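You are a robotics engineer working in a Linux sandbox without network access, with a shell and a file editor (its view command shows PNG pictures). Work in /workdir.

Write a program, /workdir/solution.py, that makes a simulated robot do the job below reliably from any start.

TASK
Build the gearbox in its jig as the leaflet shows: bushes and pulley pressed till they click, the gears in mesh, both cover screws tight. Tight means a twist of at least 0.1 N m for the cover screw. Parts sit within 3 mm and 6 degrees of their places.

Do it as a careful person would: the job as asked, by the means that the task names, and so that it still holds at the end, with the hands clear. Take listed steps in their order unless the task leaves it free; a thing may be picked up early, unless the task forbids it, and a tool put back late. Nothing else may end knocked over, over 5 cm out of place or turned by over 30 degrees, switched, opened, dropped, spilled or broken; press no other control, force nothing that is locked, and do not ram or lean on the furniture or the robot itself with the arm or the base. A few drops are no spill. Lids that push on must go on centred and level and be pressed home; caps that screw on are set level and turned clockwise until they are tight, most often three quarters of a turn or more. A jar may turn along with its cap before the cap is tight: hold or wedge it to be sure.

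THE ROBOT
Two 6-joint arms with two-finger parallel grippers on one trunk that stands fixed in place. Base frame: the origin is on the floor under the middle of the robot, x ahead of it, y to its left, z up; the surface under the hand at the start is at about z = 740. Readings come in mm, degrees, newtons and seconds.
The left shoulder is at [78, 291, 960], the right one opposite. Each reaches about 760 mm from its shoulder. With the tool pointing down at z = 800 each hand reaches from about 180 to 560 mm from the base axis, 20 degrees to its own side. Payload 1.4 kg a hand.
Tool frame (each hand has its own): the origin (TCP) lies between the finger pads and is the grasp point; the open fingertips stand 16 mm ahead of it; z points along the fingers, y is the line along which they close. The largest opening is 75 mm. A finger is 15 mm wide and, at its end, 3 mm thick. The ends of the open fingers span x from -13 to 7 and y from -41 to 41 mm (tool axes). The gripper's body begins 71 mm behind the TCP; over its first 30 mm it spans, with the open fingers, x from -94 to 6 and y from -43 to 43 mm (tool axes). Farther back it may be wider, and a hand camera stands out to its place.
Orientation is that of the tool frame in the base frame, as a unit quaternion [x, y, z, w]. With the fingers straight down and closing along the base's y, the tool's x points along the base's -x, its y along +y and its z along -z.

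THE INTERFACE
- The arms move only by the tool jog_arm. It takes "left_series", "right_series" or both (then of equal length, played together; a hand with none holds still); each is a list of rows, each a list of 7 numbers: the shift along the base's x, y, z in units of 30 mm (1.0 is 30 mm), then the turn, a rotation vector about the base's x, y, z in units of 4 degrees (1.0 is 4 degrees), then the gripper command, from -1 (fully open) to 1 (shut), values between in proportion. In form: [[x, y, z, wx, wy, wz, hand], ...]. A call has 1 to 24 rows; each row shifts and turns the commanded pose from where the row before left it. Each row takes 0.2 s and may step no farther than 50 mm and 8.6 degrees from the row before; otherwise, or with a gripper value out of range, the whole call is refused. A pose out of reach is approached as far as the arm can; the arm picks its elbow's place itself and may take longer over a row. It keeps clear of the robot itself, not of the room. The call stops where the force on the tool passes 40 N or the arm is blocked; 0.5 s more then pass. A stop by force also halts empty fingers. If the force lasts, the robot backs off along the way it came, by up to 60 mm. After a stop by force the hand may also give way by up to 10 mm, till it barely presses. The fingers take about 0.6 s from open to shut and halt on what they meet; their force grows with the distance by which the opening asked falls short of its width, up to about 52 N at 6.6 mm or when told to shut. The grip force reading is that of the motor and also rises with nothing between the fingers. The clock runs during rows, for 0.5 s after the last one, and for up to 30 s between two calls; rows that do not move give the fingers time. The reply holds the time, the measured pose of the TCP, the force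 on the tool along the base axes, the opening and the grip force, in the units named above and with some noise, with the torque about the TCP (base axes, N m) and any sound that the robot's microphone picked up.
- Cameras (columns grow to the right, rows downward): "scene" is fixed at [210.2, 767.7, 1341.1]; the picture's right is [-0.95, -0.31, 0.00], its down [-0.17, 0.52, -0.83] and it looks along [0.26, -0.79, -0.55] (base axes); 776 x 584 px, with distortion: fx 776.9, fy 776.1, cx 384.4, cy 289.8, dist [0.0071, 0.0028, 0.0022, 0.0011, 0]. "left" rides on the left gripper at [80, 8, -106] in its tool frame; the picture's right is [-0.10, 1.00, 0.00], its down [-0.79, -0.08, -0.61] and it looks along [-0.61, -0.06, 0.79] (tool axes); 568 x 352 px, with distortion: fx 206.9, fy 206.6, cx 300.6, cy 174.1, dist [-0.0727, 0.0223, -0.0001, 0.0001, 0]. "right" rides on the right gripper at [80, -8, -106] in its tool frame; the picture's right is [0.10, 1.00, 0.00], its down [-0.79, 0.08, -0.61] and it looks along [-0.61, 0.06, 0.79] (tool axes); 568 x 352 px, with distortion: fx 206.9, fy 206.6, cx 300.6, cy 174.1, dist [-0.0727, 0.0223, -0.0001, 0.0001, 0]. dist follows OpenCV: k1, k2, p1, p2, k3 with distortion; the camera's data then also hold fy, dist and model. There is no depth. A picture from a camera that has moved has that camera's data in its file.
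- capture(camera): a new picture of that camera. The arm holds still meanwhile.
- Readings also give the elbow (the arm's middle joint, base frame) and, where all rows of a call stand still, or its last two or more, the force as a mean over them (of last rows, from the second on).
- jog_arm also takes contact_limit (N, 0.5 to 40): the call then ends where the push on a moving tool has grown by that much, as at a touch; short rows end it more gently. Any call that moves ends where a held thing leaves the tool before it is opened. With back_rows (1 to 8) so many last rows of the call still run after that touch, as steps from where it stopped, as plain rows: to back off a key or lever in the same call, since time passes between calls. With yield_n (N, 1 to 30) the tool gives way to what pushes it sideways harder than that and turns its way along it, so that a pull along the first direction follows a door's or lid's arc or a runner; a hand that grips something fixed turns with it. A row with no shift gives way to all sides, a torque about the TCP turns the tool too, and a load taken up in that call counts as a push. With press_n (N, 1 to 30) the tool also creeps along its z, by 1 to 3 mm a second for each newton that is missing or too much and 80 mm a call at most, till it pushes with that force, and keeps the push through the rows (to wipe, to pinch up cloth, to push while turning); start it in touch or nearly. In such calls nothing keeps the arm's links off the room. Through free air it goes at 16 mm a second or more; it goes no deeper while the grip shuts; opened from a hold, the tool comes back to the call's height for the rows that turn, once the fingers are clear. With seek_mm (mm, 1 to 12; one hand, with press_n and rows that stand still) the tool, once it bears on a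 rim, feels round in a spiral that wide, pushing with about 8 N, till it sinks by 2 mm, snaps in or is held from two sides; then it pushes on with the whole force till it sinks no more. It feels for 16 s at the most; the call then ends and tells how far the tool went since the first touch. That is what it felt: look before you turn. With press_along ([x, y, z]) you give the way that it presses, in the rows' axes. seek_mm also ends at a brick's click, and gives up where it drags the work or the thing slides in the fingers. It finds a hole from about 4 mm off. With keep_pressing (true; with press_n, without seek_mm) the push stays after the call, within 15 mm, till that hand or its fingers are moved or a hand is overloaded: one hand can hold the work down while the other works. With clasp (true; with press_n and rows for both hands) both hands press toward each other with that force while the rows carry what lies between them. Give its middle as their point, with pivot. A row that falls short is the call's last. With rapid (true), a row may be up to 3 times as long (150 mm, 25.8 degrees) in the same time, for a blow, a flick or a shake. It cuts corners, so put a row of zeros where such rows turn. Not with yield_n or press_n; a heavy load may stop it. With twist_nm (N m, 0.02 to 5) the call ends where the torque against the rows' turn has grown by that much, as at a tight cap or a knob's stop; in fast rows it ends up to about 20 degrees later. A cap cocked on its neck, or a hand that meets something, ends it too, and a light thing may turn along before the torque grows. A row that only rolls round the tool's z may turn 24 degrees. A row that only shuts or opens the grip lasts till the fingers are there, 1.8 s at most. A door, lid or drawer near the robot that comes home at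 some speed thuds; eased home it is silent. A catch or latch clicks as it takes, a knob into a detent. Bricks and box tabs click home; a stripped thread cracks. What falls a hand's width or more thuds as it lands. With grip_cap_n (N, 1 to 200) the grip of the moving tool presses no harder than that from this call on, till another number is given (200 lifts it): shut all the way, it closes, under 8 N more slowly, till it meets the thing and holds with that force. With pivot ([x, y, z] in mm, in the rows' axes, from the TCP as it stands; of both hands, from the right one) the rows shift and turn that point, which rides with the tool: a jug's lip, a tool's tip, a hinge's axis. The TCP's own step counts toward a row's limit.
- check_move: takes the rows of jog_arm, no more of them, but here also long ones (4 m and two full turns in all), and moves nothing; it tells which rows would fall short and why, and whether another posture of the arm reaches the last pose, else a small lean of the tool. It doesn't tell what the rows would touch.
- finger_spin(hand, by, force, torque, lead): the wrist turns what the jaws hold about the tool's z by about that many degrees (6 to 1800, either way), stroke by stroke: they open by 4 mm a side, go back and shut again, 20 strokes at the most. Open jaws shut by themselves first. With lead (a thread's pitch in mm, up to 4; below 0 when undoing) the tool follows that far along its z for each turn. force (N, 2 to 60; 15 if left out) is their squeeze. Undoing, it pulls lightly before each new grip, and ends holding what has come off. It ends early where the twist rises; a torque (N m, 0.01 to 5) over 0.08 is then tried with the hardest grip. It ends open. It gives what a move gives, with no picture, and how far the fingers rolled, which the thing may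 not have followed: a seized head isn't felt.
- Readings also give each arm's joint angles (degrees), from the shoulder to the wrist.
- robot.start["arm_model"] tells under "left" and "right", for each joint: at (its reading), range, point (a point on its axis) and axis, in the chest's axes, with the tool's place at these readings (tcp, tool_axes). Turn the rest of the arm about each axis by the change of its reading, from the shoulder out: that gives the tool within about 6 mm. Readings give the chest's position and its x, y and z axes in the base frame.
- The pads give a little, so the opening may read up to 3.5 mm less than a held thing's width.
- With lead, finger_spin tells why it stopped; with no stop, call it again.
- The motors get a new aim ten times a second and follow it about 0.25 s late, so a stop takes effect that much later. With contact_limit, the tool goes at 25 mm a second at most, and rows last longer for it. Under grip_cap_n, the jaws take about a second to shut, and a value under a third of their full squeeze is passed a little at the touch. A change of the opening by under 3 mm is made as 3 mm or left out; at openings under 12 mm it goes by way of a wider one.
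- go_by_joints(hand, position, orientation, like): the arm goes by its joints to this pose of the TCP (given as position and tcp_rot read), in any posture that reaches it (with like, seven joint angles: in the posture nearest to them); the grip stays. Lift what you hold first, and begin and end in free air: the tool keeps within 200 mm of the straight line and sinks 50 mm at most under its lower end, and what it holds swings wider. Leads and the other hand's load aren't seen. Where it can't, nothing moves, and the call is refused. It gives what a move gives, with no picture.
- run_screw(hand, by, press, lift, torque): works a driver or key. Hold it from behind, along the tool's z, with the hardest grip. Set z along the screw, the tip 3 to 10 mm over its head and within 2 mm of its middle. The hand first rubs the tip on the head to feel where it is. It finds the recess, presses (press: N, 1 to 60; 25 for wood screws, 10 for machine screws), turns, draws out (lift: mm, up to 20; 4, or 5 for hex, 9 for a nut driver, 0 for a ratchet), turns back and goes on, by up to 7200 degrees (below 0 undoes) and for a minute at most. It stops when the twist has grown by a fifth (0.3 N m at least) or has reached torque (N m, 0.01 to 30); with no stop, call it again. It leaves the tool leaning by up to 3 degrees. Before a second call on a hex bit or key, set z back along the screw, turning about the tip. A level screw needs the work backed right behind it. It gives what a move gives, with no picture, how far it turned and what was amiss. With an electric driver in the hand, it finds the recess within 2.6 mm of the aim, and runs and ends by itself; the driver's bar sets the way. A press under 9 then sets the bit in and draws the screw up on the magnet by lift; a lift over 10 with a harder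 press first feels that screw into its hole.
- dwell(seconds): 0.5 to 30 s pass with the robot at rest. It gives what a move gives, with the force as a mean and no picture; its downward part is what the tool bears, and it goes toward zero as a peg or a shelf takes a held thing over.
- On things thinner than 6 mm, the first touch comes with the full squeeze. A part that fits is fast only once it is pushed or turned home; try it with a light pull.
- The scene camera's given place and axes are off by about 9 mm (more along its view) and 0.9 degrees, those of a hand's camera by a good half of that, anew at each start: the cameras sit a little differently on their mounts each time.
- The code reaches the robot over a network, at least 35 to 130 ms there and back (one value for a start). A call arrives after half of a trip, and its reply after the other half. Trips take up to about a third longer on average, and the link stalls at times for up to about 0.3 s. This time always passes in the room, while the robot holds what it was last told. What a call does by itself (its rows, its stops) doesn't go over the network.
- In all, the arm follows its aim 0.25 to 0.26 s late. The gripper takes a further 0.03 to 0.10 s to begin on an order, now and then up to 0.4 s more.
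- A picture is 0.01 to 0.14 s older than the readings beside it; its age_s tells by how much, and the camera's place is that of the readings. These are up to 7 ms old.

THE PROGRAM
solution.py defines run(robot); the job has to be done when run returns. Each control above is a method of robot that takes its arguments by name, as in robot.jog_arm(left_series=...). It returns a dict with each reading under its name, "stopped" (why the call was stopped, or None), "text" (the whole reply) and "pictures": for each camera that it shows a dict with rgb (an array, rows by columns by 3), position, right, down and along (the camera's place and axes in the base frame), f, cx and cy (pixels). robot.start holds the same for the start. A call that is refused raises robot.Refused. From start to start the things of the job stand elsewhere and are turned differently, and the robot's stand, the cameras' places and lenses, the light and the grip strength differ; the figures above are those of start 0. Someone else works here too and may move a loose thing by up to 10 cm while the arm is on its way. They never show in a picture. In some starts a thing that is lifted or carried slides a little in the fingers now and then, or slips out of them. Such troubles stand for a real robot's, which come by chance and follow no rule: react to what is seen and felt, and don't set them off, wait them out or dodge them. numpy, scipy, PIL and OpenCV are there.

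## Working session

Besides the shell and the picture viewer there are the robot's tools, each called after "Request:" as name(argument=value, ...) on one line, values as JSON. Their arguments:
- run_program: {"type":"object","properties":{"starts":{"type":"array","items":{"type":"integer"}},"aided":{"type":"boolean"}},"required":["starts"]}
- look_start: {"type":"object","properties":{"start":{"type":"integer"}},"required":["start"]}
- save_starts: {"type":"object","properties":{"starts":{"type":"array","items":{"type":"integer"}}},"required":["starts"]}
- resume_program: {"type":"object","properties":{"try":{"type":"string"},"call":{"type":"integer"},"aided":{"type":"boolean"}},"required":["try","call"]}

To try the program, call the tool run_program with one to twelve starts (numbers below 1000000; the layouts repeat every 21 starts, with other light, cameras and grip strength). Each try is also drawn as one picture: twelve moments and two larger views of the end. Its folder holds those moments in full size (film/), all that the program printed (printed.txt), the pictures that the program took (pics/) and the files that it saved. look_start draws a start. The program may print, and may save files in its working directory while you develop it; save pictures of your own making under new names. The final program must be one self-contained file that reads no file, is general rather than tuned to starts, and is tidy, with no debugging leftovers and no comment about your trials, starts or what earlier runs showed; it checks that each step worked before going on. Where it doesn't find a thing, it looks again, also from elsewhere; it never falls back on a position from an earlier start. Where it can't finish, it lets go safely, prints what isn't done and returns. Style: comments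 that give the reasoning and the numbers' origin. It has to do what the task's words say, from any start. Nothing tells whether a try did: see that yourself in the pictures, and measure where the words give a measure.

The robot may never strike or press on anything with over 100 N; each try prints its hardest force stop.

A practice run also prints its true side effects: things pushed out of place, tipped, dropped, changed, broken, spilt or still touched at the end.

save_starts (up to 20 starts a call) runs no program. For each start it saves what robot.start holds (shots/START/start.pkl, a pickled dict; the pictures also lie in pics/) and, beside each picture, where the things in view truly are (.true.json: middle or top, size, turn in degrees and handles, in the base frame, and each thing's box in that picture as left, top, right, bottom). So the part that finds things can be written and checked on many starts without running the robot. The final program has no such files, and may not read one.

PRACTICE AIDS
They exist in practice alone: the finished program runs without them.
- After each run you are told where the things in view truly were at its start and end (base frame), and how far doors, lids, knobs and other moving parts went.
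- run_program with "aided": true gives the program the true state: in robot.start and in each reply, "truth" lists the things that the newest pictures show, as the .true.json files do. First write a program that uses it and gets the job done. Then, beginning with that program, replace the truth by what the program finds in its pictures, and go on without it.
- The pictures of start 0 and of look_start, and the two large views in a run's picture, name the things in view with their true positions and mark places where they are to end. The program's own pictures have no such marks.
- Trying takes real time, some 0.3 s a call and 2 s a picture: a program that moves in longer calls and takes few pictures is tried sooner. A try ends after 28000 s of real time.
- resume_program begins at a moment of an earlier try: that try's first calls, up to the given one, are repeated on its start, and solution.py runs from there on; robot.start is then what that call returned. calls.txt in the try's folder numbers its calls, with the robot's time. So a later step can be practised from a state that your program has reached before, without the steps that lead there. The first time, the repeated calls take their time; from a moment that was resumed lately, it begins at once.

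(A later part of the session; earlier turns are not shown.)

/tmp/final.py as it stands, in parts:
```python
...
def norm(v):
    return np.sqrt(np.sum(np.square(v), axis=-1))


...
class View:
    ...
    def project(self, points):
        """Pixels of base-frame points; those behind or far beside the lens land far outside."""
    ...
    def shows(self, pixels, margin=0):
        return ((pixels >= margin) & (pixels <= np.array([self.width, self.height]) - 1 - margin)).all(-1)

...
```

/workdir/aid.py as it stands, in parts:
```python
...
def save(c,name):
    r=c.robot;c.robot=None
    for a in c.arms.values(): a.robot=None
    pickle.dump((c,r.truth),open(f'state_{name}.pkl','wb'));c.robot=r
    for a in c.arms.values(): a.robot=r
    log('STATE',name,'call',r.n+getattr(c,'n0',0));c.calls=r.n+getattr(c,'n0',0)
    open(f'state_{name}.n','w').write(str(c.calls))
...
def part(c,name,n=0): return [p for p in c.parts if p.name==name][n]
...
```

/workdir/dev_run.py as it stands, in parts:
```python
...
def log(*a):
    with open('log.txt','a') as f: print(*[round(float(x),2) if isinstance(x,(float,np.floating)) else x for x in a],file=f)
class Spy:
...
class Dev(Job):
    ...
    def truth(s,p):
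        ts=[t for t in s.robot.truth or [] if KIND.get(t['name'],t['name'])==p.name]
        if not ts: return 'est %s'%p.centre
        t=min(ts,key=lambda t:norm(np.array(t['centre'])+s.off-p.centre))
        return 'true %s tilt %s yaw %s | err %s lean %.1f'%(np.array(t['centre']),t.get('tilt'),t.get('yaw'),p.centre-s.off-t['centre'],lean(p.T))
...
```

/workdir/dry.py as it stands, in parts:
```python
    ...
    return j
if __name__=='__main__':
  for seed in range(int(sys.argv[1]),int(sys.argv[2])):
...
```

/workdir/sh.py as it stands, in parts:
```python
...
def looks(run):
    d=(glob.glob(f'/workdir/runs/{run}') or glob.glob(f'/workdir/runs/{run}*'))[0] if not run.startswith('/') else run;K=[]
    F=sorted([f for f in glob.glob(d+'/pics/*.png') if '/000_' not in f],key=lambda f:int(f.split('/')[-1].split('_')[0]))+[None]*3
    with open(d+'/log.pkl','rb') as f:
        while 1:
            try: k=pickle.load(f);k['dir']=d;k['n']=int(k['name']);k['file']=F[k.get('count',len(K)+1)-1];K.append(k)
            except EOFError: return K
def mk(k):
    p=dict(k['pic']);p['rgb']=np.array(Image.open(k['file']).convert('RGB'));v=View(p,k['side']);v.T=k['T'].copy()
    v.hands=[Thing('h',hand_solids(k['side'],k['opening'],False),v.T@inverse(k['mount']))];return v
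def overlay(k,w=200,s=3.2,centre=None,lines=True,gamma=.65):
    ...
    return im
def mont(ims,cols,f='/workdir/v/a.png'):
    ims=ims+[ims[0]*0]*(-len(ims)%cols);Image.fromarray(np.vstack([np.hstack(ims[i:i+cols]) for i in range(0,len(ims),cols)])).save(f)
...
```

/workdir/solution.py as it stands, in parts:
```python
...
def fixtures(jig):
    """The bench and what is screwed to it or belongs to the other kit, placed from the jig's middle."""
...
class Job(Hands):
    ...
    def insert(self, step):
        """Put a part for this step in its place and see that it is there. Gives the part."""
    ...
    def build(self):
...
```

View /workdir/runs/040_start203/film.png

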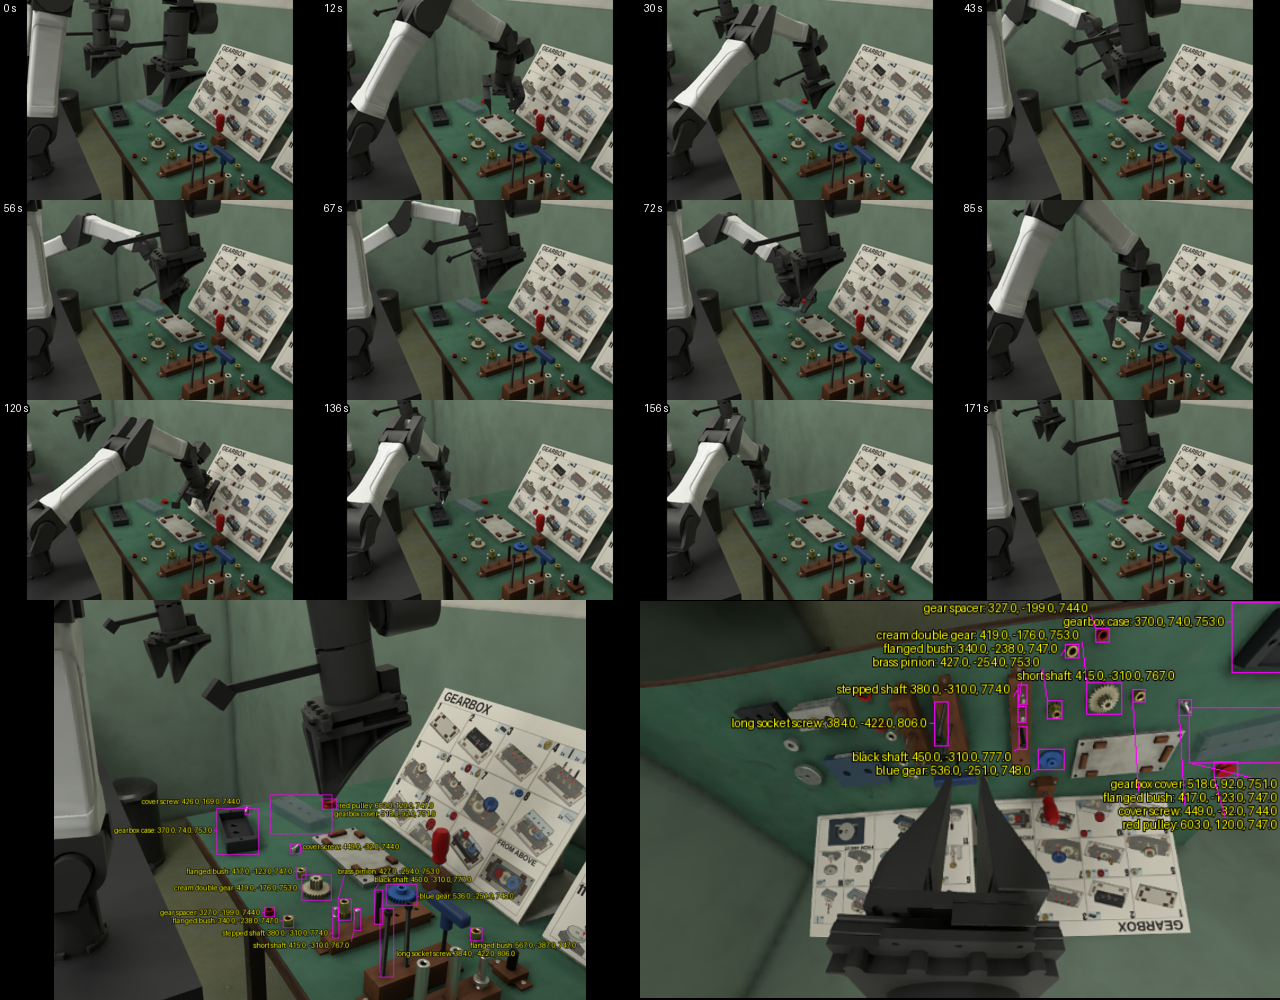

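View /workdir/runs/040_start205/film.png

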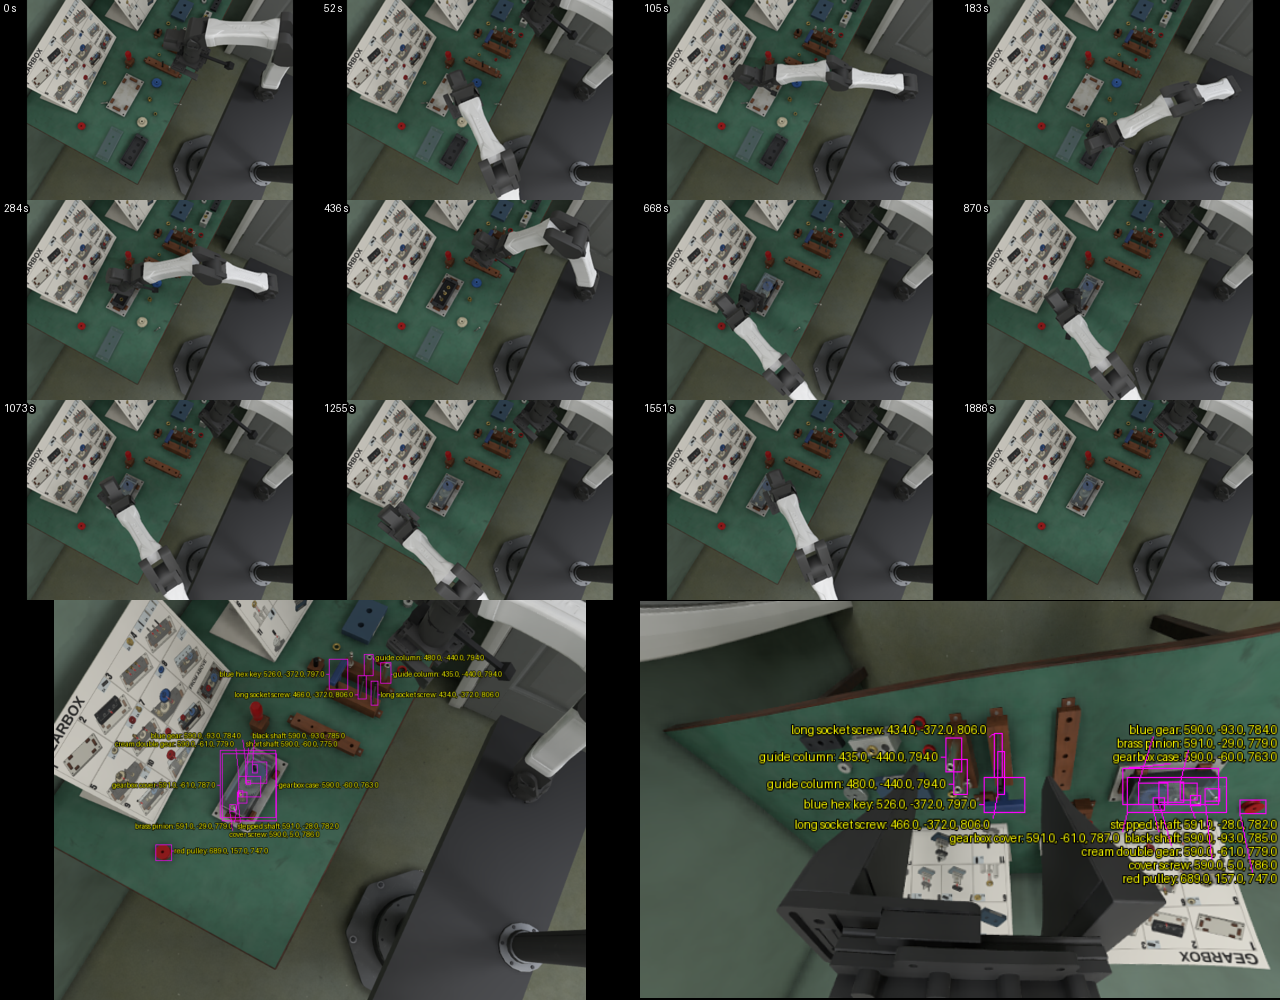

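```bash
cd /workdir && cat runs/040_start205/printed.txt; grep -n capture runs/040_start205/calls.txt | awk '{print $1, $2}' | sed -n 135,200p | tr '\n' ';'; ls runs/040_start205/pics/*.png | wc -l; cat runs/040_start205/pics/$(ls runs/040_start205/pics | grep json | sed -n 150p); cat ex19.py | head -30
```

```text
Trying again: the bush is no longer where it was.
Trying again: the cover slipped out of the fingers.
Trying again: the screw lies the other way round.
Trying again: the screw slipped out of the fingers.
Trying again: not to be found: screw.
Trying again: not to be found: screw.
Trying again: not to be found: screw.
Trying again: not to be found: screw.
Trying again: not to be found: screw.
Gave up: not to be found: screw. Not done: screw, pulley
428:428 589.1;430:430 590.9;441:441 606.6;444:444 615.9;446:446 619.1;449:449 622.2;451:451 624.0;453:453 625.7;455:455 628.2;457:457 631.2;460:460 637.0;462:462 639.1;464:464 641.7;466:466 645.1;469:469 648.1;471:471 650.0;474:474 652.4;476:476 654.8;478:478 656.9;480:480 660.5;483:483 663.8;485:485 665.7;494:494 677.5;496:496 682.1;498:498 684.0;502:502 687.6;504:504 690.1;506:506 692.1;508:508 697.1;510:510 699.0;519:519 710.0;521:521 712.8;523:523 715.8;545:545 753.8;564:564 787.3;586:586 826.1;607:607 864.1;626:626 899.0;646:646 936.3;666:666 972.1;691:691 1013.8;719:719 1060.9;729:729 1072.8;740:740 1085.5;743:743 1093.9;744:744 1094.2;748:748 1104.8;750:750 1106.7;754:754 1111.0;756:756 1113.3;758:758 1115.8;764:764 1130.0;766:766 1132.1;769:769 1140.0;771:771 1142.4;773:773 1147.2;775:775 1149.8;778:778 1157.4;780:780 1160.1;782:782 1163.6;784:784 1166.0;788:788 1177.0;790:790 1179.7;792:792 1183.8;794:794 1186.3;797:797 1194.0;364
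{"position": [409.6, -20.5, 833.0], "right": [-0.7185, 0.6954, -0.016], "down": [0.1276, 0.1545, 0.9797], "along": [0.6837, 0.7019, -0.1998], "f": 206.9, "cx": 300.6, "cy": 174.1, "fy": 206.6, "dist": [-0.0727, 0.0223, -0.0001, 0.0001, 0], "model": "radial", "age_s": 0.031}import sys; sys.path.insert(0,'/workdir')
import dev_run
from dev_run import *
class Done(Exception): pass
class Ex(Dev):
    def do(s,step):
        if step.name not in('case','bush'): raise Done
        return super().do(step)
    def let_go(s,arm,at,rise):
        if arm.held.name=='bush':
            s.look(arm); log('before let go',s.robot.n,s.truth(arm.held),arm.opening)
        p=arm.held
        super().let_go(arm,at,rise)
        if p.name=='bush':
            s.look(arm); log('after let go',s.robot.n,s.truth(p),arm.opening)
def run(robot):
    sp=Spy(robot);sp.cap=800
    j=Ex(sp)
    try: j.build()
    except Done: pass
    except Exception: log(traceback.format_exc());print('EXC')
    log('END calls',j.robot.n,'pics',j.robot.pics,'t',j.robot.t)
```

```bash
cd /workdir && cat > pv.py <<'E'
"""pv.py RUN_startN call ... : pictures of a final-build try (no log) by call number -> v/a.png"""
import sys,glob,numpy as np,cv2
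from PIL import Image
def pics(run):
    d='/workdir/runs/'+run
    calls=[int(l.split()[0]) for l in open(d+'/calls.txt') if 'capture' in l]
    F=sorted([f for f in glob.glob(d+'/pics/*.png') if '/000_' not in f],key=lambda f:int(f.split('/')[-1].split('_')[0]))
    return dict(zip(calls,F))
if __name__=='__main__':
    P=pics(sys.argv[1]);ims=[]
    for n in map(int,sys.argv[2:]):
        k=min(P,key=lambda c:abs(c-n));im=np.array(Image.open(P[k]).convert('RGB'));im=(255*(im/255.)**.7).astype(np.uint8)
        im=cv2.resize(im,(650,403),interpolation=cv2.INTER_CUBIC);cv2.putText(im,'%d %s'%(k,P[k].split('/')[-1]),(5,18),0,.6,(255,255,0),2);ims.append(im)
    ims+=[ims[0]*0]*(len(ims)%2)
    Image.fromarray(np.vstack([np.hstack(ims[i:i+2]) for i in range(0,len(ims),2)])).save('/workdir/v/a.png')
E
python3 pv.py 040_start205 743 748 750 754 756 758; sed -n 740,766p runs/040_start205/calls.txt | tr '\n' ';'
```

```text
740 1085.5 s capture;741 1090.2 s jog_arm;742 1093.8 s jog_arm;743 1093.9 s capture;744 1094.2 s capture;745 1098.0 s jog_arm;746 1103.5 s jog_arm;747 1104.7 s jog_arm;748 1104.8 s capture;749 1106.5 s jog_arm;750 1106.7 s capture;751 1108.2 s jog_arm;752 1109.2 s jog_arm;753 1110.8 s jog_arm;754 1111.0 s capture;755 1113.2 s jog_arm;756 1113.3 s capture;757 1115.7 s jog_arm;758 1115.8 s capture;759 1118.0 s jog_arm;760 1120.0 s jog_arm;761 1125.4 s jog_arm;762 1126.8 s jog_arm;763 1129.9 s jog_arm;764 1130.0 s capture;765 1132.0 s jog_arm;766 1132.1 s capture;
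```

View /workdir/v/a.png

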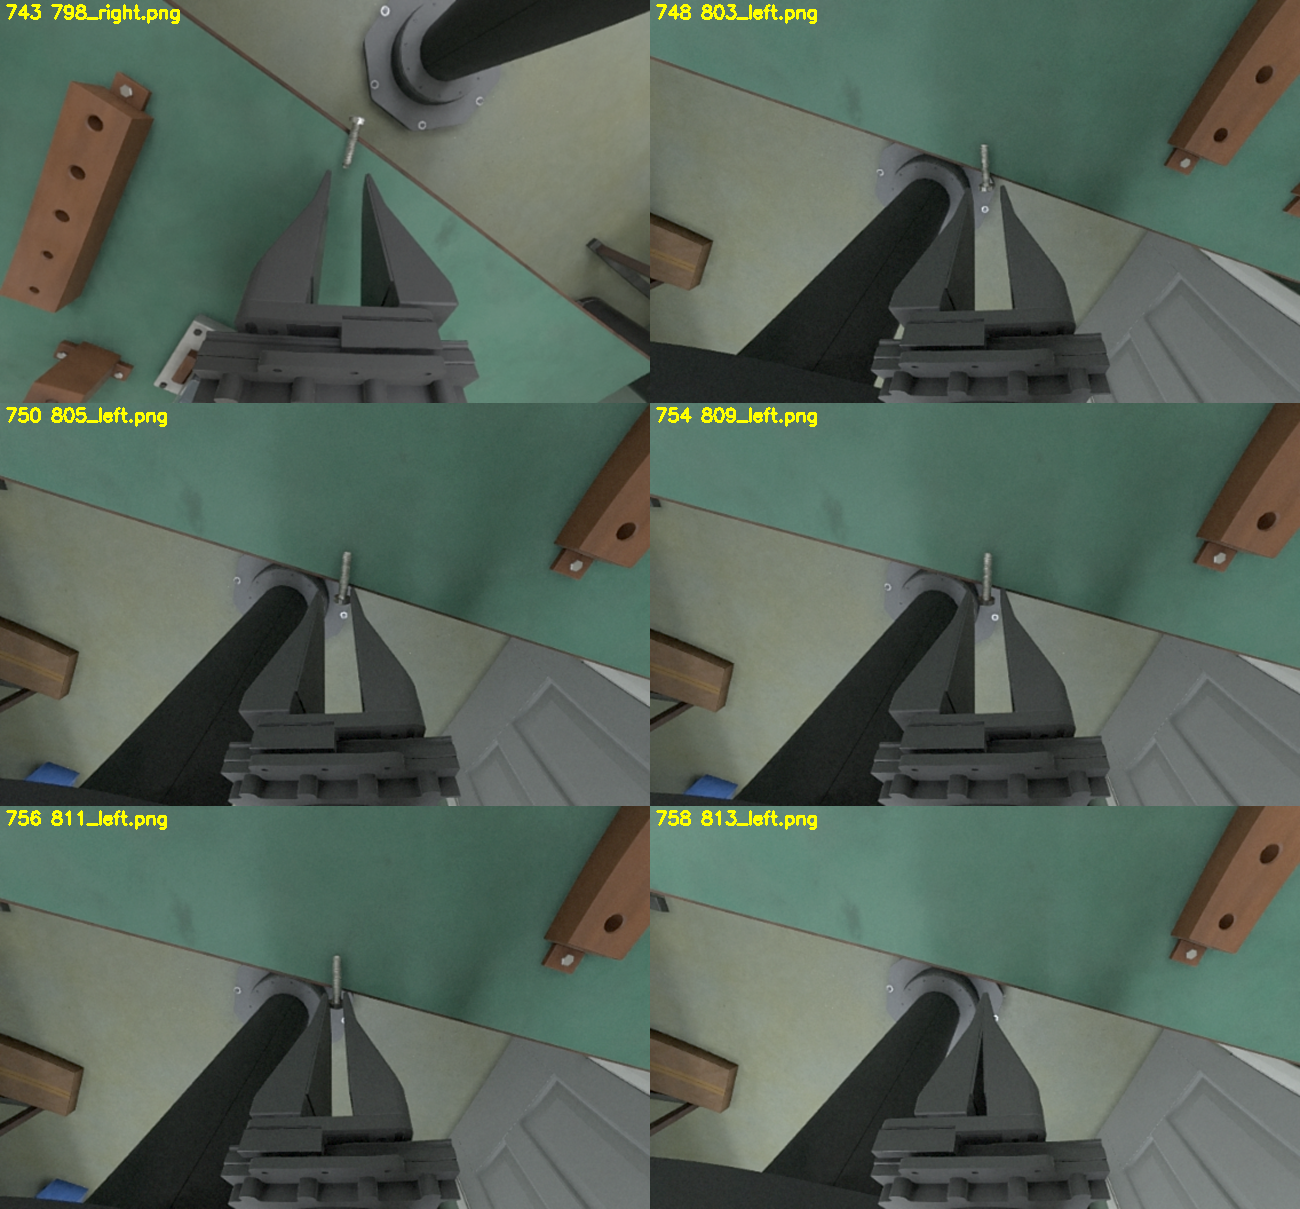

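```bash
cd /workdir && grep -H "slipped out" runs/0{31,33,35,39}_start*/log.txt runs/0{36,40}_start*/printed.txt | cut -c1-140; echo; grep -hE "^opening .* (4\.8|33\.4)" runs/0{33,35,39}_start*/log.txt | sort | uniq -c; grep -hE "^SLID" runs/0{35,39}_start*/log.txt | head; for r in 035_start16 039_start16; do echo $r; grep -nE "^  screw|^(=====) screw|^locate screw|^at grasp|^opening .* 9.6|^in hand screw|other way" runs/$r/log.txt | grep -A7 -E "===== screw . y.* at\[ ?3[3-9]" | cut -c1-190 | head -24; done
cat > ex21.py <<'E'
import sys; sys.path.insert(0,'/workdir')
from dev_run import *
class Done(Exception): pass
class Ex(Dev):
    def tell(s,*a):
        if a[0]=='candidate': log(*a)
        else: super().tell(*a)
    def rake(s,part):
        log('RAKE?',part.name,part.T,s.truth(part))
        pickle.dump(dict(jig=s.jig,parts=[(p.name,p.T) for p in s.parts],leaf=s.fixtures['leaflet'].T,cal={k:a.calibration.values for k,a in s.arms.items()}),open('state.pkl','wb'))
        raise Done
    def do(s,step): raise Done
def run(robot):
    sp=Spy(robot);sp.cap=400
    j=Ex(sp)
    try: j.build()
    except Done: pass
    except Exception: log(traceback.format_exc());print('EXC')
    log('END calls',j.robot.n,'pics',j.robot.pics,'t',j.robot.t)
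E
printf "import sys\nsys.path.insert(0,'/workdir')\nfrom ex21 import run\n" > solution.py
```

```text
runs/031_start3/log.txt:LOST the cover slipped out of the fingers #378 t563 cpu33
runs/033_start20/log.txt:LOST the driver slipped out of the fingers #167 t280 cpu32
runs/039_start15/log.txt:LOST the cover slipped out of the fingers #437 t623 cpu70
runs/040_start205/printed.txt:Trying again: the cover slipped out of the fingers.
runs/040_start205/printed.txt:Trying again: the screw slipped out of the fingers.

      1 opening 3.0 4.8
     10 opening 3.1 4.8
      9 opening 3.2 4.8
      1 opening 3.3 4.8
      3 opening 3.4 4.8
      1 opening 32.2 33.4
      1 opening 9.2 4.8
SLID 5 0.54 0.22
035_start16
336:===== screw l y-120 p-25 at[393.  12. 758.] room5.8 least0.8 -> l y-30 p60 at[594.  19. 820.] room12.9 least0.2 #568 t855 cpu93
338:locate screw 0.82 [ 3.3  1.1 -0.  -0.   0.  -0.1] 107
339:locate screw 0.74 [ 0.1 -0.1  0.1  0.  -0.  -1.3] 70
340:at grasp [ 0.2  0.1 -0.  -0.2  0.  -0.3]
341:opening 9.4 9.6
342:in hand screw 0.74 [ 0.3  0.7  0.5 -0.2 -0.1  0.2] 9.4 true [391.  19. 762.] tilt 84 yaw -12.0 | err [-0.7  0.1  0.1] lean 84.8
343:in hand screw 0.61 [ 0.4  0.2  0.3 -0.  -0.   0. ] 9.4 true [587.   3. 824.] tilt 3 yaw 135.0 | err [-0.1 -0.1  0. ] lean 0.1
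344:in hand screw 0.49 [ 0.4  0.1  0.3 -0.   0.   0. ] 9.4 true [590.   5. 821.] tilt 3 yaw 135.0 | err [-0.6 -0.2  0.5] lean 0.4
402:===== screw r y32 p-20 at[ 386. -114.  758.] room5.9 least0.6 -> r y20 p65 at[ 593. -121.  820.] room13.4 least0.3 #826 t1312 cpu98
403:locate screw 0.5 [-2.7  0.5 -0.   0.   0.  -6.2] 186
404:FAILED the screw lies the other way round #829 t1320 cpu99
405:===== screw l y-156 p-15 at[ 356. -130.  758.] room6.6 least1.3 -> l y-40 p70 at[ 595. -109.  819.] room7.8 least0.2 #830 t1320 cpu99
406:locate screw 0.63 [-1.  -0.8  0.  -0.   0.  -4.1] 56
407:locate screw 0.72 [ 0.7  1.2 -0.   0.   0.   5.2] 40
408:at grasp [-0.   1.2 -0.1  0.1  0.3  0.1]
409:opening 9.5 9.6
410:in hand screw 0.63 [-0.1 -0.1 -0.   0.  -0.  -0.1] 9.5 true [ 357. -132.  760.] tilt 90 yaw -96.0 | err [-1.5  0.6  1. ] lean 85.0
411:in hand screw 0.41 [ 0.1 -0.9 -0.3  0.1  0.1 -0.2] 9.5 true [ 589. -125.  822.] tilt 6 yaw 139.0 | err [-1.4  0.6  0.3] lean 0.9
413:in hand screw 0.2 [ 0.  -0.2 -0.   0.   0.  -0. ] 9.5 true [ 589. -125.  818.] tilt 6 yaw 140.0 | err [-0.5  1.7  0.4] lean 0.5
039_start16
26:===== screw r y15 p50 at[668.  27. 755.] room5.0 least0.9 -> r y59 p50 at[399.  22. 755.] room6.0 least0.3 #47 t84 cpu48
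27:locate screw 0.74 [-0.2  0.8  0.  -0.   0.   0.3] 560
28:locate screw 0.73 [ 0.6 -1.1  0.   0.  -0.  -1.4] 343
30:at grasp [-0.3 -0.2  0.4 -0.   0.2 -0. ]
32:in hand screw 0.37 [-0.2  0.1 -0.2  0.   0.2  0. ] 3.1 true [653.  17. 758.] tilt 85 yaw -62.0 | err [ 1.2 -0.3 -1.8] lean 83.8
35:in hand screw 0.52 [-0.7 -0.3 -0.5 -0.1  0.4 -0.1] 3.1 true [390.  19. 760.] tilt 87 yaw -21.0 | err [ 0.2 -0.  -0.3] lean 85.1
36:in hand screw 0.65 [-0.7  0.1 -0.6  0.   0.5  0. ] 3.1 true [389.  18. 747.] tilt 87 yaw -21.0 | err [-0.1  0.1 -0. ] lean 84.9
42:at grasp [-0.8 -0.6 -0.6  0.  -0.1  0.1]
--
221:===== screw l y-120 p-25 at[393.  12. 758.] room5.8 least0.8 -> l y-30 p60 at[594.  19. 820.] room12.9 least0.2 #441 t637 cpu81
223:locate screw 0.79 [ 0.5 -0.1  0.   0.  -0.   0.4] 106
224:locate screw 0.78 [-0.2  0.2 -0.   0.  -0.   0.7] 71
225:at grasp [ 1.1  1.  -0.1  0.2 -0.1  0.4]
226:opening 9.4 9.6
227:in hand screw 0.8 [ 0.2  0.1  0.2 -0.  -0.   0.1] 9.4 true [387.  17. 763.] tilt 84 yaw -9.0 | err [-0.3  0.4 -0.5] lean 84.9
228:in hand screw 0.59 [ 0.5  0.1  0.2 -0.   0.1  0. ] 9.4 true [592.   2. 825.] tilt 15 yaw 132.0 | err [-3.1  2.1 -0.5] lean 0.1
229:in hand screw 0.57 [ 0.5  0.1  0.2 -0.   0.   0. ] 9.4 true [593.   3. 821.] tilt 16 yaw 132.0 | err [-3.4  2.  -0.4] lean 0.3
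--
255:===== screw r y30 p-20 at[ 385. -115.  758.] room5.9 least0.6 -> r y30 p65 at[594.   7. 820.] room12.8 least0.2 #506 t722 cpu84
256:locate screw 0.6 [-2.   0.9 -0.1  0.  -0.  -6.2] 188
257:FAILED the screw lies the other way round #509 t729 cpu84
258:===== screw l y29 p-25 at[440.  89. 758.] room5.8 least1.0 -> l y-30 p60 at[594.  19. 820.] room12.9 least0.2 #510 t729 cpu84
259:locate screw 0.67 [ 1.4  1.8  0.1 -0.   0.   6.5] 250
260:locate screw 0.61 [-0.2  0.3 -0.1  0.  -0.  -0.4] 247
```

Request:
run_program(starts=[203], aided=true)

```text
start 203: the program ran to its end; ended at 148 s after 78 calls; force stops 0; side effects: none; picture: runs/041_start203/film.png
truly, at the start (base frame, mm): gearbox case middle [370.0, 74.0, 753.0], turned 80.0 degrees; stepped shaft middle [380.0, -310.0, 774.0], turned -90.0 degrees; short shaft middle [415.0, -310.0, 767.0], turned -90.0 degrees; black shaft middle [450.0, -310.0, 777.0], turned -90.0 degrees; brass pinion middle [427.0, -254.0, 753.0], turned -144.0 degrees; cream double gear middle [419.0, -176.0, 753.0], turned -93.0 degrees; gear spacer middle [327.0, -199.0, 744.0], turned 27.0 degrees; blue gear middle [536.0, -251.0, 748.0], turned 173.0 degrees; gearbox cover middle [518.0, 92.0, 751.0], turned -79.0 degrees; flanged bush middle [417.0, -123.0, 747.0], turned -80.0 degrees; flanged bush middle [567.0, -387.0, 747.0], turned 136.0 degrees; flanged bush middle [340.0, -238.0, 747.0], turned 95.0 degrees; cover screw middle [449.0, -32.0, 744.0], turned 43.0 degrees; cover screw middle [605.0, -95.0, 744.0], turned -156.0 degrees; red pulley middle [603.0, 120.0, 747.0], turned -17.0 degrees; long socket screw middle [384.0, -422.0, 806.0], turned -90.0 degrees
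truly, at the end (base frame, mm): gearbox case middle [370.0, 74.0, 753.0], turned 80.0 degrees; stepped shaft middle [380.0, -310.0, 774.0], turned -90.0 degrees; short shaft middle [415.0, -310.0, 767.0], turned -90.0 degrees; black shaft middle [450.0, -310.0, 777.0], turned -90.0 degrees; brass pinion middle [427.0, -254.0, 753.0], turned -144.0 degrees; cream double gear middle [419.0, -176.0, 753.0], turned -93.0 degrees; gear spacer middle [327.0, -199.0, 744.0], turned 27.0 degrees; blue gear middle [536.0, -251.0, 748.0], turned 173.0 degrees; gearbox cover middle [529.0, 120.0, 751.0], turned -81.0 degrees; flanged bush middle [417.0, -123.0, 747.0], turned -80.0 degrees; flanged bush middle [567.0, -387.0, 747.0], turned 136.0 degrees; flanged bush middle [340.0, -238.0, 747.0], turned 95.0 degrees; cover screw middle [449.0, -32.0, 744.0], turned 43.0 degrees; cover screw middle [425.0, 171.0, 744.0], turned 175.0 degrees; red pulley middle [603.0, 120.0, 747.0], turned -17.0 degrees
```

```bash
cd /workdir; cut -c1-200 runs/041_start203/log.txt | tail -75
```

```text
jig [ 532.5 -115.   740. ] 491 558 #0 t0 cpu1
look right 338 406 [-9.1 -5.8  6.6 -0.6  2.4  1.7] True 338
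look left 399 461 [ 5.5 -1.3  0.7  2.3  2.2 -0.5] True 399
look left 563 584 [ 1.4 -0.  -0.6  0.4 -0.2 -0. ] False 563
leaflet 115.0 -77.5 -3.0
candidate case [363.9  65.  753. ] 1.24 3 [0.9]
candidate cover [513.2  96.3 751. ] 1.42 3 [0.5]
candidate blue gear [ 528.6 -256.5  744. ] 1.28 3 [0.7]
candidate cream gear [ 411.2 -182.2  744. ] 1.12 3 [0.6]
candidate pulley [596.6 116.1 747. ] 1.49 3 [0.7]
candidate spacer [ 318.5 -204.4  744.5] 1.51 3 [0.8]
candidate pinion [ 419.5 -258.9  745. ] 1.49 3 [0.7]
candidate pinion [ 562.6 -394.2  745. ] 1.03 3 [0.2]
candidate pinion [ 409.6 -129.5  745. ] 0.93 3 [0.2]
candidate pinion [ 333.1 -244.   745. ] 0.8 3 [0.1]
candidate bush [ 561.7 -393.6  747. ] 2.15 3 [0.6]
candidate bush [ 409.4 -128.9  747. ] 2.08 3 [0.8]
candidate bush [ 333.  -243.7  747. ] 1.9 3 [0.7]
candidate screw [603.7 -97.7 743.5] 1.91 3 [0.4 0.6]
candidate screw [440.2 -38.  743.5] 1.69 3 [0.4 0.3]
candidate screw [552.4  64.7 743.5] 0.71 1 [0.3 0.2]
candidate screw [ 497.5 -422.7  743.5] 0.46 3 [0.5 0.3]
found 
  stepped shaft true [ 380. -310.  774.] tilt 0 yaw -90.0 | err [0. 0. 0.] lean 0.0 
  short shaft true [ 415. -310.  767.] tilt 0 yaw -90.0 | err [0. 0. 0.] lean 0.0 
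  black shaft true [ 450. -310.  777.] tilt 0 yaw -90.0 | err [0. 0. 0.] lean 0.0 
  driver true [ 599. -260.  797.] tilt 1 yaw -90.0 | err [1.  0.  0.8] lean 0.0 
  case true [370.  74. 753.] tilt 0 yaw 80.0 | err [-0.5 -0.3 -0. ] lean 0.0 
  cover true [529. 120. 751.] tilt 0 yaw -81.0 | err [-11.7 -27.8   0.5] lean 0.0 
  blue gear true [ 536. -251.  748.] tilt 0 yaw 173.0 | err [0.1 0.4 0.5] lean 0.0 
  cream gear true [ 419. -176.  753.] tilt 0 yaw -93.0 | err [-0.4 -0.4 -0. ] lean 0.0 
  pulley true [603. 120. 747.] tilt 0 yaw -17.0 | err [ 0.1 -0.2 -0. ] lean 0.0 
  spacer true [ 327. -199.  744.] tilt 0 yaw 27.0 | err [-0.7  0.7  0.5] lean 0.0 
  pinion true [ 427. -254.  753.] tilt 0 yaw -144.0 | err [-0.5  0.  -0. ] lean 0.0 
  bush true [ 417. -123.  747.] tilt 0 yaw -80.0 | err [-0.5  0.3  0. ] lean 0.0 
  bush true [ 340. -238.  747.] tilt 0 yaw 95.0 | err [ 0.2  0.3 -0. ] lean 0.0 
  bush true [ 567. -387.  747.] tilt 0 yaw 136.0 | err [ 0.4  0.3 -0. ] lean 0.0 
  screw true [605. -95. 744.] tilt 84 yaw -156.0 | err [ 0.2  0.1 -0.3] lean 85.0 
  screw true [605. -95. 744.] tilt 84 yaw -156.0 | err [-101.8 -329.7   -0.3] lean 85.0
early screw [ 582.5 -106.7  742.2] True
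===== screw r y24 p40 at[606. -96. 757.] room6.6 least0.3 -> r y59 p40 at[420. 175. 757.] room6.6 least0.3 #50 t92 cpu30
locate screw 0.59 [ 0.5  1.8  0.2  0.  -0.  -2.1] 354
locate screw 0.59 [ 0.4  0.8  0.3  0.  -0.  -0.9] 312
locate screw 0.6 [ 0.4  0.   0.2  0.  -0.  -0.7] 302
at grasp [-0.5  0.7  1.   0.   0.   0.1]
opening 9.6 9.6
in hand screw 0.47 [ 0.2 -0.1  0.2 -0.1 -0.1 -0.1] 9.6 true [604. -95. 760.] tilt 84 yaw -166.0 | err [ 2.2  1.3 -0.5] lean 85.3
slid? 0.39 [ 1.2 -0.2  1.3 -0.   2.1 -0. ]
back out [0. 0. 8. 0. 0. 0.]
in hand screw 0.15 [ 0.  -0.1  0.  -0.  -0.  -0. ] 9.6 true [424. 169. 762.] tilt 84 yaw -127.0 | err [-0.6  2.5  0.1] lean 85.0
slid? 0.04 [-0.1  0.  -0.3 -0.   8.  -0. ]
in hand screw 0.0 [-0.  0. -0. -0.  0.  0.] 9.6 true [424. 169. 749.] tilt 84 yaw -127.0 | err [-0.6  2.1  0.2] lean 85.0
slid? 0.0 [  6.8  -0.    9.6  -0.  -16.   -0. ]
hover [ 0.5  0.7  1.9 -0.1 -0.1 -0.1]
RAKE? screw [[  -0.    -1.    -0.1  496.9]
 [   0.1   -0.1    1.  -446.2]
 [  -1.     0.     0.1  742.2]
 [   0.     0.     0.     1. ]] true [449. -32. 744.] tilt 84 yaw 43.0 | err [  54.2 -392.7   -0.3] lean 85.0
END calls 78 pics 31 t 148.2
```

```bash
cd /workdir && cat src/d_colours.py | cut -c1-200; python3 - <<'E'
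from sh import *
K=looks('041_start203')
print([(k['n'],k['side'][0]) for k in K])
ims=[]
for c in ((440.2,-38,743.5),(497.5,-422.7,743.5)):
    vs=[]
    for k in K:
        if k['n']>50: continue
        v=mk(k);p=v.project(np.array(c))[0]
        if v.shows(p,8): vs.append((norm(v.eye-c),k))
    for d,k in sorted(vs,key=lambda x:x[0])[:4]:
        im=overlay(k,70,1300/4/70,centre=np.array(c),lines=0);cv2.putText(im,'%d mm'%d,(60,18),0,.6,(255,255,0),2);ims.append(im)
for n in (60,62,64,66,68,70,72,74):
    k=min(K,key=lambda k:abs(k['n']-n));ims.append(overlay(k,70,1300/4/70,lines=0))
mont(ims,4)
E
```

```text
from c_shapes import *
# ---------------------------------------------------------------- colours

# A shade is log(red / green), log(blue / green) and the log of the brightness, each less that of the
# bench in the same picture, which takes out light and colour cast. For each material: the middles and
# spreads of its shades, measured in pictures. Metal mirrors what is near it, and the cover shows what is under it.
SHADES = {
    GREEN: [((0, 0, 0), (0.045, 0.035, 0.2))],
    WHITE: [((0.4, 0.14, 0.66), (0.04, 0.035, 0.16)), ((0.35, 0.12, 0.1), (0.04, 0.04, 0.28))],
    BROWN: [((0.78, -0.15, -0.35), (0.08, 0.08, 0.3))],
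    BLACK: [((0.37, 0.21, -0.43), (0.05, 0.04, 0.27)), ((0.3, 0.09, -1.06), (0.12, 0.09, 0.3))],
    BRASS: [((0.3, -0.52, -0.45), (0.11, 0.1, 0.21)), ((0.46, -0.26, 0.29), (0.06, 0.11, 0.28)), ((0.53, -1, -1.12), (0.12, 0.24, 0.3))],
    RED: [((1.6, 0.16, -0.3), (0.28, 0.07, 0.25)), ((1.91, 0.09, -1.16), (0.34, 0.11, 0.29))],
    BLUE: [((-0.07, 0.66, 0.09), (0.08, 0.08, 0.2)), ((-0.26, 0.73, -0.58), (0.13, 0.1, 0.26))],
    CREAM: [((0.43, 0.04, 0.66), (0.04, 0.03, 0.2)), ((0.42, -0.05, -0.11), (0.05, 0.06, 0.28))],
    STEEL: [((0.38, 0.12, 0.45), (0.04, 0.04, 0.27)), ((0.29, 0.04, -0.11), (0.07, 0.04, 0.2)), ((0.59, -0.03, -0.3), (0.09, 0.05, 0.13))],
    GLASS: [((0.21, 0.18, 0.21), (0.04, 0.03, 0.13)), ((0.11, 0.13, 0.01), (0.035, 0.03, 0.12)), ((0.32, 0.25, 0.1), (0.04, 0.03, 0.2))],
}


def bench_shade(shades):
    """The commonest of a picture's clearly green shades; the walls are a much paler green."""
    some = cv2.blur(shades, (3, 3))[::3, ::3].reshape(-1, 3)
    usual = np.array([-0.38, -0.23, 4.4])
    some = np.vstack([some[(np.abs(some - usual) < (0.19, 0.17, 1.5)).all(1)], usual])
    middle = np.median(some[some[:, 0] <= np.percentile(some[:, 0], 30)], axis=0)
    for _ in range(4):
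        middle = np.median(np.vstack([some[(np.abs(some - middle) < (0.06, 0.05, 0.5)).all(1)], middle]), axis=0)
    return middle.astype(np.float32)


def classify(rgb):
    """A picture's colours evened out for finding edges, and how well (0 to 255) each material suits each pixel."""
    logs = np.log(rgb + np.float32(8))                                      # the offset calms the grain in the dark
    shades = np.dstack([logs[..., 0] - logs[..., 1], logs[..., 2] - logs[..., 1], logs.mean(2)])
    bench = bench_shade(shades)
    planes = cv2.split(shades - bench)
    likely = np.zeros((UNKNOWN + 1, *rgb.shape[:2]), np.float32)
    for material, clusters in SHADES.items():
        for middle, spread in clusters:
            far = sum(((plane - m) / s) ** 2 for plane, m, s in zip(planes, middle, spread))
            likely[material] = np.maximum(likely[material], 1 / (1 + far / 10))
    likely = (255.5 * (likely / likely.max(0)) ** 3).astype(np.uint8)
    colour = np.sqrt(rgb / np.exp(bench[2]), dtype=np.float32)
    return 2 * colour - colour.mean(2, keepdims=True), np.moveaxis(likely, 0, 2)
[(3, 'r'), (5, 'r'), (7, 'r'), (9, 'r'), (11, 'r'), (13, 'r'), (15, 'r'), (17, 'r'), (20, 'l'), (22, 'l'), (24, 'l'), (26, 'l'), (28, 'l'), (30, 'l'), (32, 'l'), (34, 'l'), (36, 'l'), (38, 'l'), (40, 'l'), (44, 'r'), (46, 'r'), (48, 'r'), (50, 'r'), (52, 'r'), (54, 'r'), (56, 'r'), (62, 'r'), (64, 'r'), (66, 'r'), (69, 'r'), (71, 'r')]
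```

View /workdir/v/a.png

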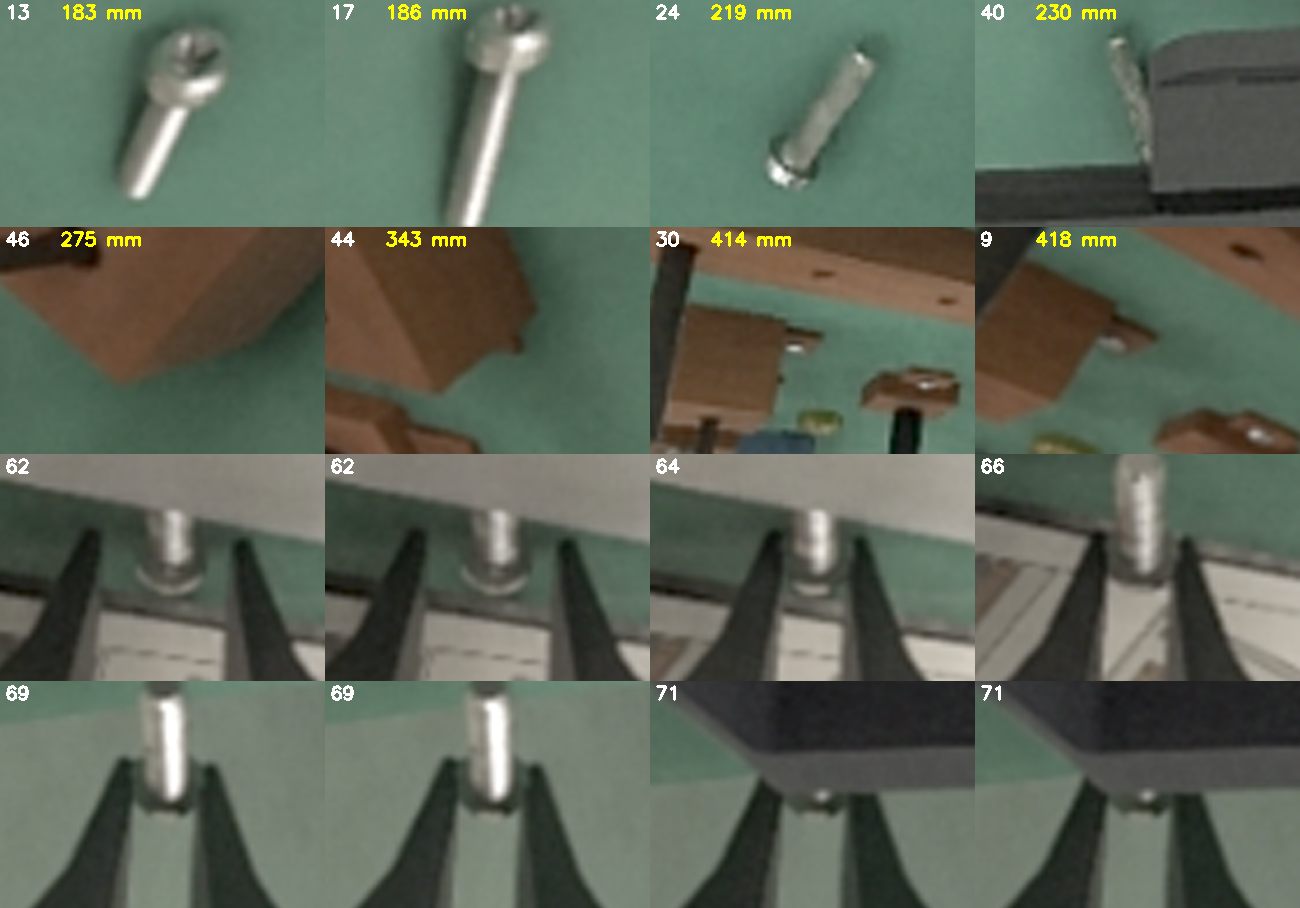

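```bash
cd /workdir && cat resurvey.py; ls -d runs/*/log.pkl | sed 's/runs\///; s/\/log.pkl//' | tr '\n' ' '; sed -n 1,131p src/c_shapes.py
```

```text
"""resurvey.py RUN first last: part search offline on the looks of a run (by index)"""
import sys;from sh import *
K=looks(sys.argv[1])[int(sys.argv[2]):int(sys.argv[3])]
c=Survey.__new__(Survey);c.fixtures=fixtures(K[0]['jig'][:2]);c.parts=[Part(n,pose(c.jig+at)) for n,(at,_) in RACK.items()];c.keep_off=[]
np.set_printoptions(precision=2,suppress=True);c.tell=lambda *a: print(*a) if a[1] in sys.argv[4:] else 0
vs=[mk(k) for k in K]
print('missing',c.find_in(vs,[n for n,(k,*_) in KIT.items() for _ in range(k)],*(c.jig[:2]+OUR_SIDE)))
print([(p.name,p.centre[:2].round().tolist()) for p in c.parts[4:]])
005_start0 006_start0 007_start0 007_start1 007_start19 007_start5 008_start0 010_start0 012_start0 013_start0 014_start0 015_start0 016_start0 017_start0 018_start0 019_start0 020_start0 021_start0 022_start0 023_start0 024_start0 025_start0 026_start0 027_start0 028_start1 028_start10 028_start14 028_start3 028_start5 028_start7 028_start8 029_start0 029_start5 029_start8 030_start4 030_start5 030_start6 030_start8 031_start0 031_start1 031_start10 031_start13 031_start14 031_start19 031_start3 031_start5 031_start8 032_start0 032_start1 032_start10 032_start14 032_start19 032_start29 032_start3 032_start4 032_start5 032_start8 033_start10 033_start11 033_start13 033_start15 033_start16 033_start17 033_start2 033_start20 033_start3 033_start7 033_start8 033_start9 035_start10 035_start11 035_start13 035_start15 035_start16 035_start17 035_start2 035_start20 035_start3 035_start7 035_start8 035_start9 037_start100 037_start101 038_start100 038_start101 038_start3 038_start5 039_start10 039_start100 039_start101 039_start15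 039_start16 039_start2 039_start20 039_start43 039_start50 039_start51 039_start60 039_start7 041_start203 from a_base import *
# ---------------------------------------------------------------- shapes

(GREEN, WHITE, BROWN, BLACK, BRASS, RED, BLUE, CREAM, STEEL, GLASS, UNKNOWN) = range(11)


class Block:
    """A convex solid of one material: the hull of some corners, its edges rounded by `bevel`."""

    def __init__(self, corners, material, bevel=0.0, outlined=True):
        corners = np.asarray(corners, float)
        hull = ConvexHull(corners)
        self.material, self.bevel, self.corners = material, bevel, corners[hull.vertices]
        self.planes = np.unique(hull.equations.round(4), axis=0)
        self.middle = (corners.min(0) + corners.max(0)) / 2
        self.reach = norm(corners - self.middle).max()
        self.edges = []
        for face, near in enumerate(hull.neighbors if outlined else ()):
            for other in near[near > face]:
                n1, n2 = hull.equations[[face, other], :3]
                if n1 @ n2 < 0.999:
                    a, b = corners[np.intersect1d(hull.simplices[face], hull.simplices[other])]
                    self.edges.append((a, b, n1, n2))

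    def outline(self, eye, spacing):
        """Points and tangents along the edges that part the solid from what is behind it."""
        for a, b, n1, n2 in self.edges:
            if (n1 @ (eye - a)) * (n2 @ (eye - a)) >= 0:
                continue
            length = norm(b - a)
            count = max(1, int(length / spacing((a + b) / 2)))
            margin = min(0.3, (1.0 + self.bevel) / length)
            share = margin + (1 - 2 * margin) * (np.arange(count) + 0.5) / count
            points = a + share[:, None] * (b - a)
            along = (b - a) / length
            # The outline of a rounded edge runs round the centre line of the rounding.
            out = unit(np.cross(along, points - eye))
            out *= np.sign(out @ (n1 + n2))[:, None]
            points = points + self.bevel * (out - (n1 + n2) / (1 + n1 @ n2))
            yield points, np.tile(along, (count, 1))


class Round(Block):
    """A cylinder or cone about the z axis through `at`."""

    def __init__(self, z0, z1, r0, material, r1=None, at=(0, 0), bevel=0.0):
        self.ends = ((z0, r0), (z1, r0 if r1 is None else r1))
        self.at = np.array([*at, 0.0])
        rim = circle(np.arange(16) * np.pi / 8)
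        super().__init__(np.vstack([self.at + r * 1.01 * rim + z * UP for z, r in self.ends]),
                         material, bevel, outlined=False)

    def outline(self, eye, spacing):
        (z0, r0), (z1, r1) = self.ends
        eye, b = eye - self.at, self.bevel
        slope = (r1 - r0) / (z1 - z0)
        # The side faces the eye between two tangent lines, `half` either way of its bearing.
        bearing = np.arctan2(eye[1], eye[0])
        half = np.arccos(np.clip((r0 + slope * (eye[2] - z0)) / max(norm(eye[:2]), 1e-6), -1, 1))
        step = spacing(self.middle)
        if 0 < half < np.pi:
            count = max(2, int((z1 - z0) / step))
            z = z0 + b + (z1 - z0 - 2 * b) * (np.arange(count) + 0.5) / count
            for radial in circle(bearing + np.array([-half, half])):
                points = (r0 + slope * (z - z0))[:, None] * radial + z[:, None] * UP
                yield points + self.at, np.tile(unit(UP + slope * radial), (count, 1))
        for z, r, outward in ((z0, r0, -1), (z1, r1, 1)):
            count = max(12, int(2 * np.pi * r / step))
            angles = np.arange(count) * 2 * np.pi / count
            side_seen = np.abs(wrap(angles - bearing, 2 * np.pi)) < half
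            angles = angles[side_seen != (outward * (eye[2] - z) > 0)]
            radial, along = circle(angles), circle(angles + np.pi / 2)
            points = (r - b) * radial + (z - outward * b) * UP
            out = unit(np.cross(along, points - eye))
            out *= np.sign(np.sum(out * (radial + outward * UP), axis=1))[:, None]
            yield points + b * out + self.at, along


def circle(angles):
    return np.stack([np.cos(angles), np.sin(angles), np.zeros_like(angles)], axis=-1)


def box(xs, ys, zs, material, bevel=0.0):
    return Block(list(itertools.product(xs, ys, zs)), material, bevel)


class Thing:
    """Solids that move together. `bores` lists round holes as (x, y, z of the mouth, radius)."""

    def __init__(self, name, solids, T=None, bores=()):
        self.name, self.solids, self.T, self.bores = name, solids, T, bores
        corners = np.vstack([s.corners for s in solids])
        self.low, self.high = corners.min(0), corners.max(0)
        self.middle = (self.low + self.high) / 2
        self.reach = norm(corners - self.middle).max()

    @property
    def at(self):
        return self.T[:3, 3]


def near_ray(origin, rays, middle, reach):
    """Which unit rays pass through a ball."""
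    gap = middle - origin
    along = rays @ gap
    return (gap @ gap - along ** 2 < reach ** 2) & (along > -reach)


def cast(origin, rays, things):
    """For unit rays from one point: the distance, material and number of the first thing hit."""
    depth = np.full(len(rays), 1e6)
    material = np.full(len(rays), UNKNOWN)
    owner = np.full(len(rays), -1)
    for number, thing in enumerate(things):
        close = np.flatnonzero(near_ray(origin, rays, apply(thing.T, thing.middle), thing.reach))
        if not len(close):
            continue
        eye, local = apply(inverse(thing.T), origin), rays[close] @ thing.T[:3, :3]
        for solid in thing.solids:
            some = np.flatnonzero(near_ray(eye, local, solid.middle, solid.reach))
            if not len(some):
                continue
            rate = local[some] @ solid.planes[:, :3].T
            rate[np.abs(rate) < 1e-9] = 1e-9
            crossing = -(solid.planes[:, :3] @ eye + solid.planes[:, 3]) / rate
            enter = np.where(rate < 0, crossing, -1e9).max(1)
            leave = np.where(rate > 0, crossing, 1e9).min(1)
            hit = (enter < leave) & (enter > 0) & (enter < depth[close[some]])
            index = close[some[hit]]
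            depth[index], material[index], owner[index] = enter[hit], solid.material, number
    return depth, material, owner
```

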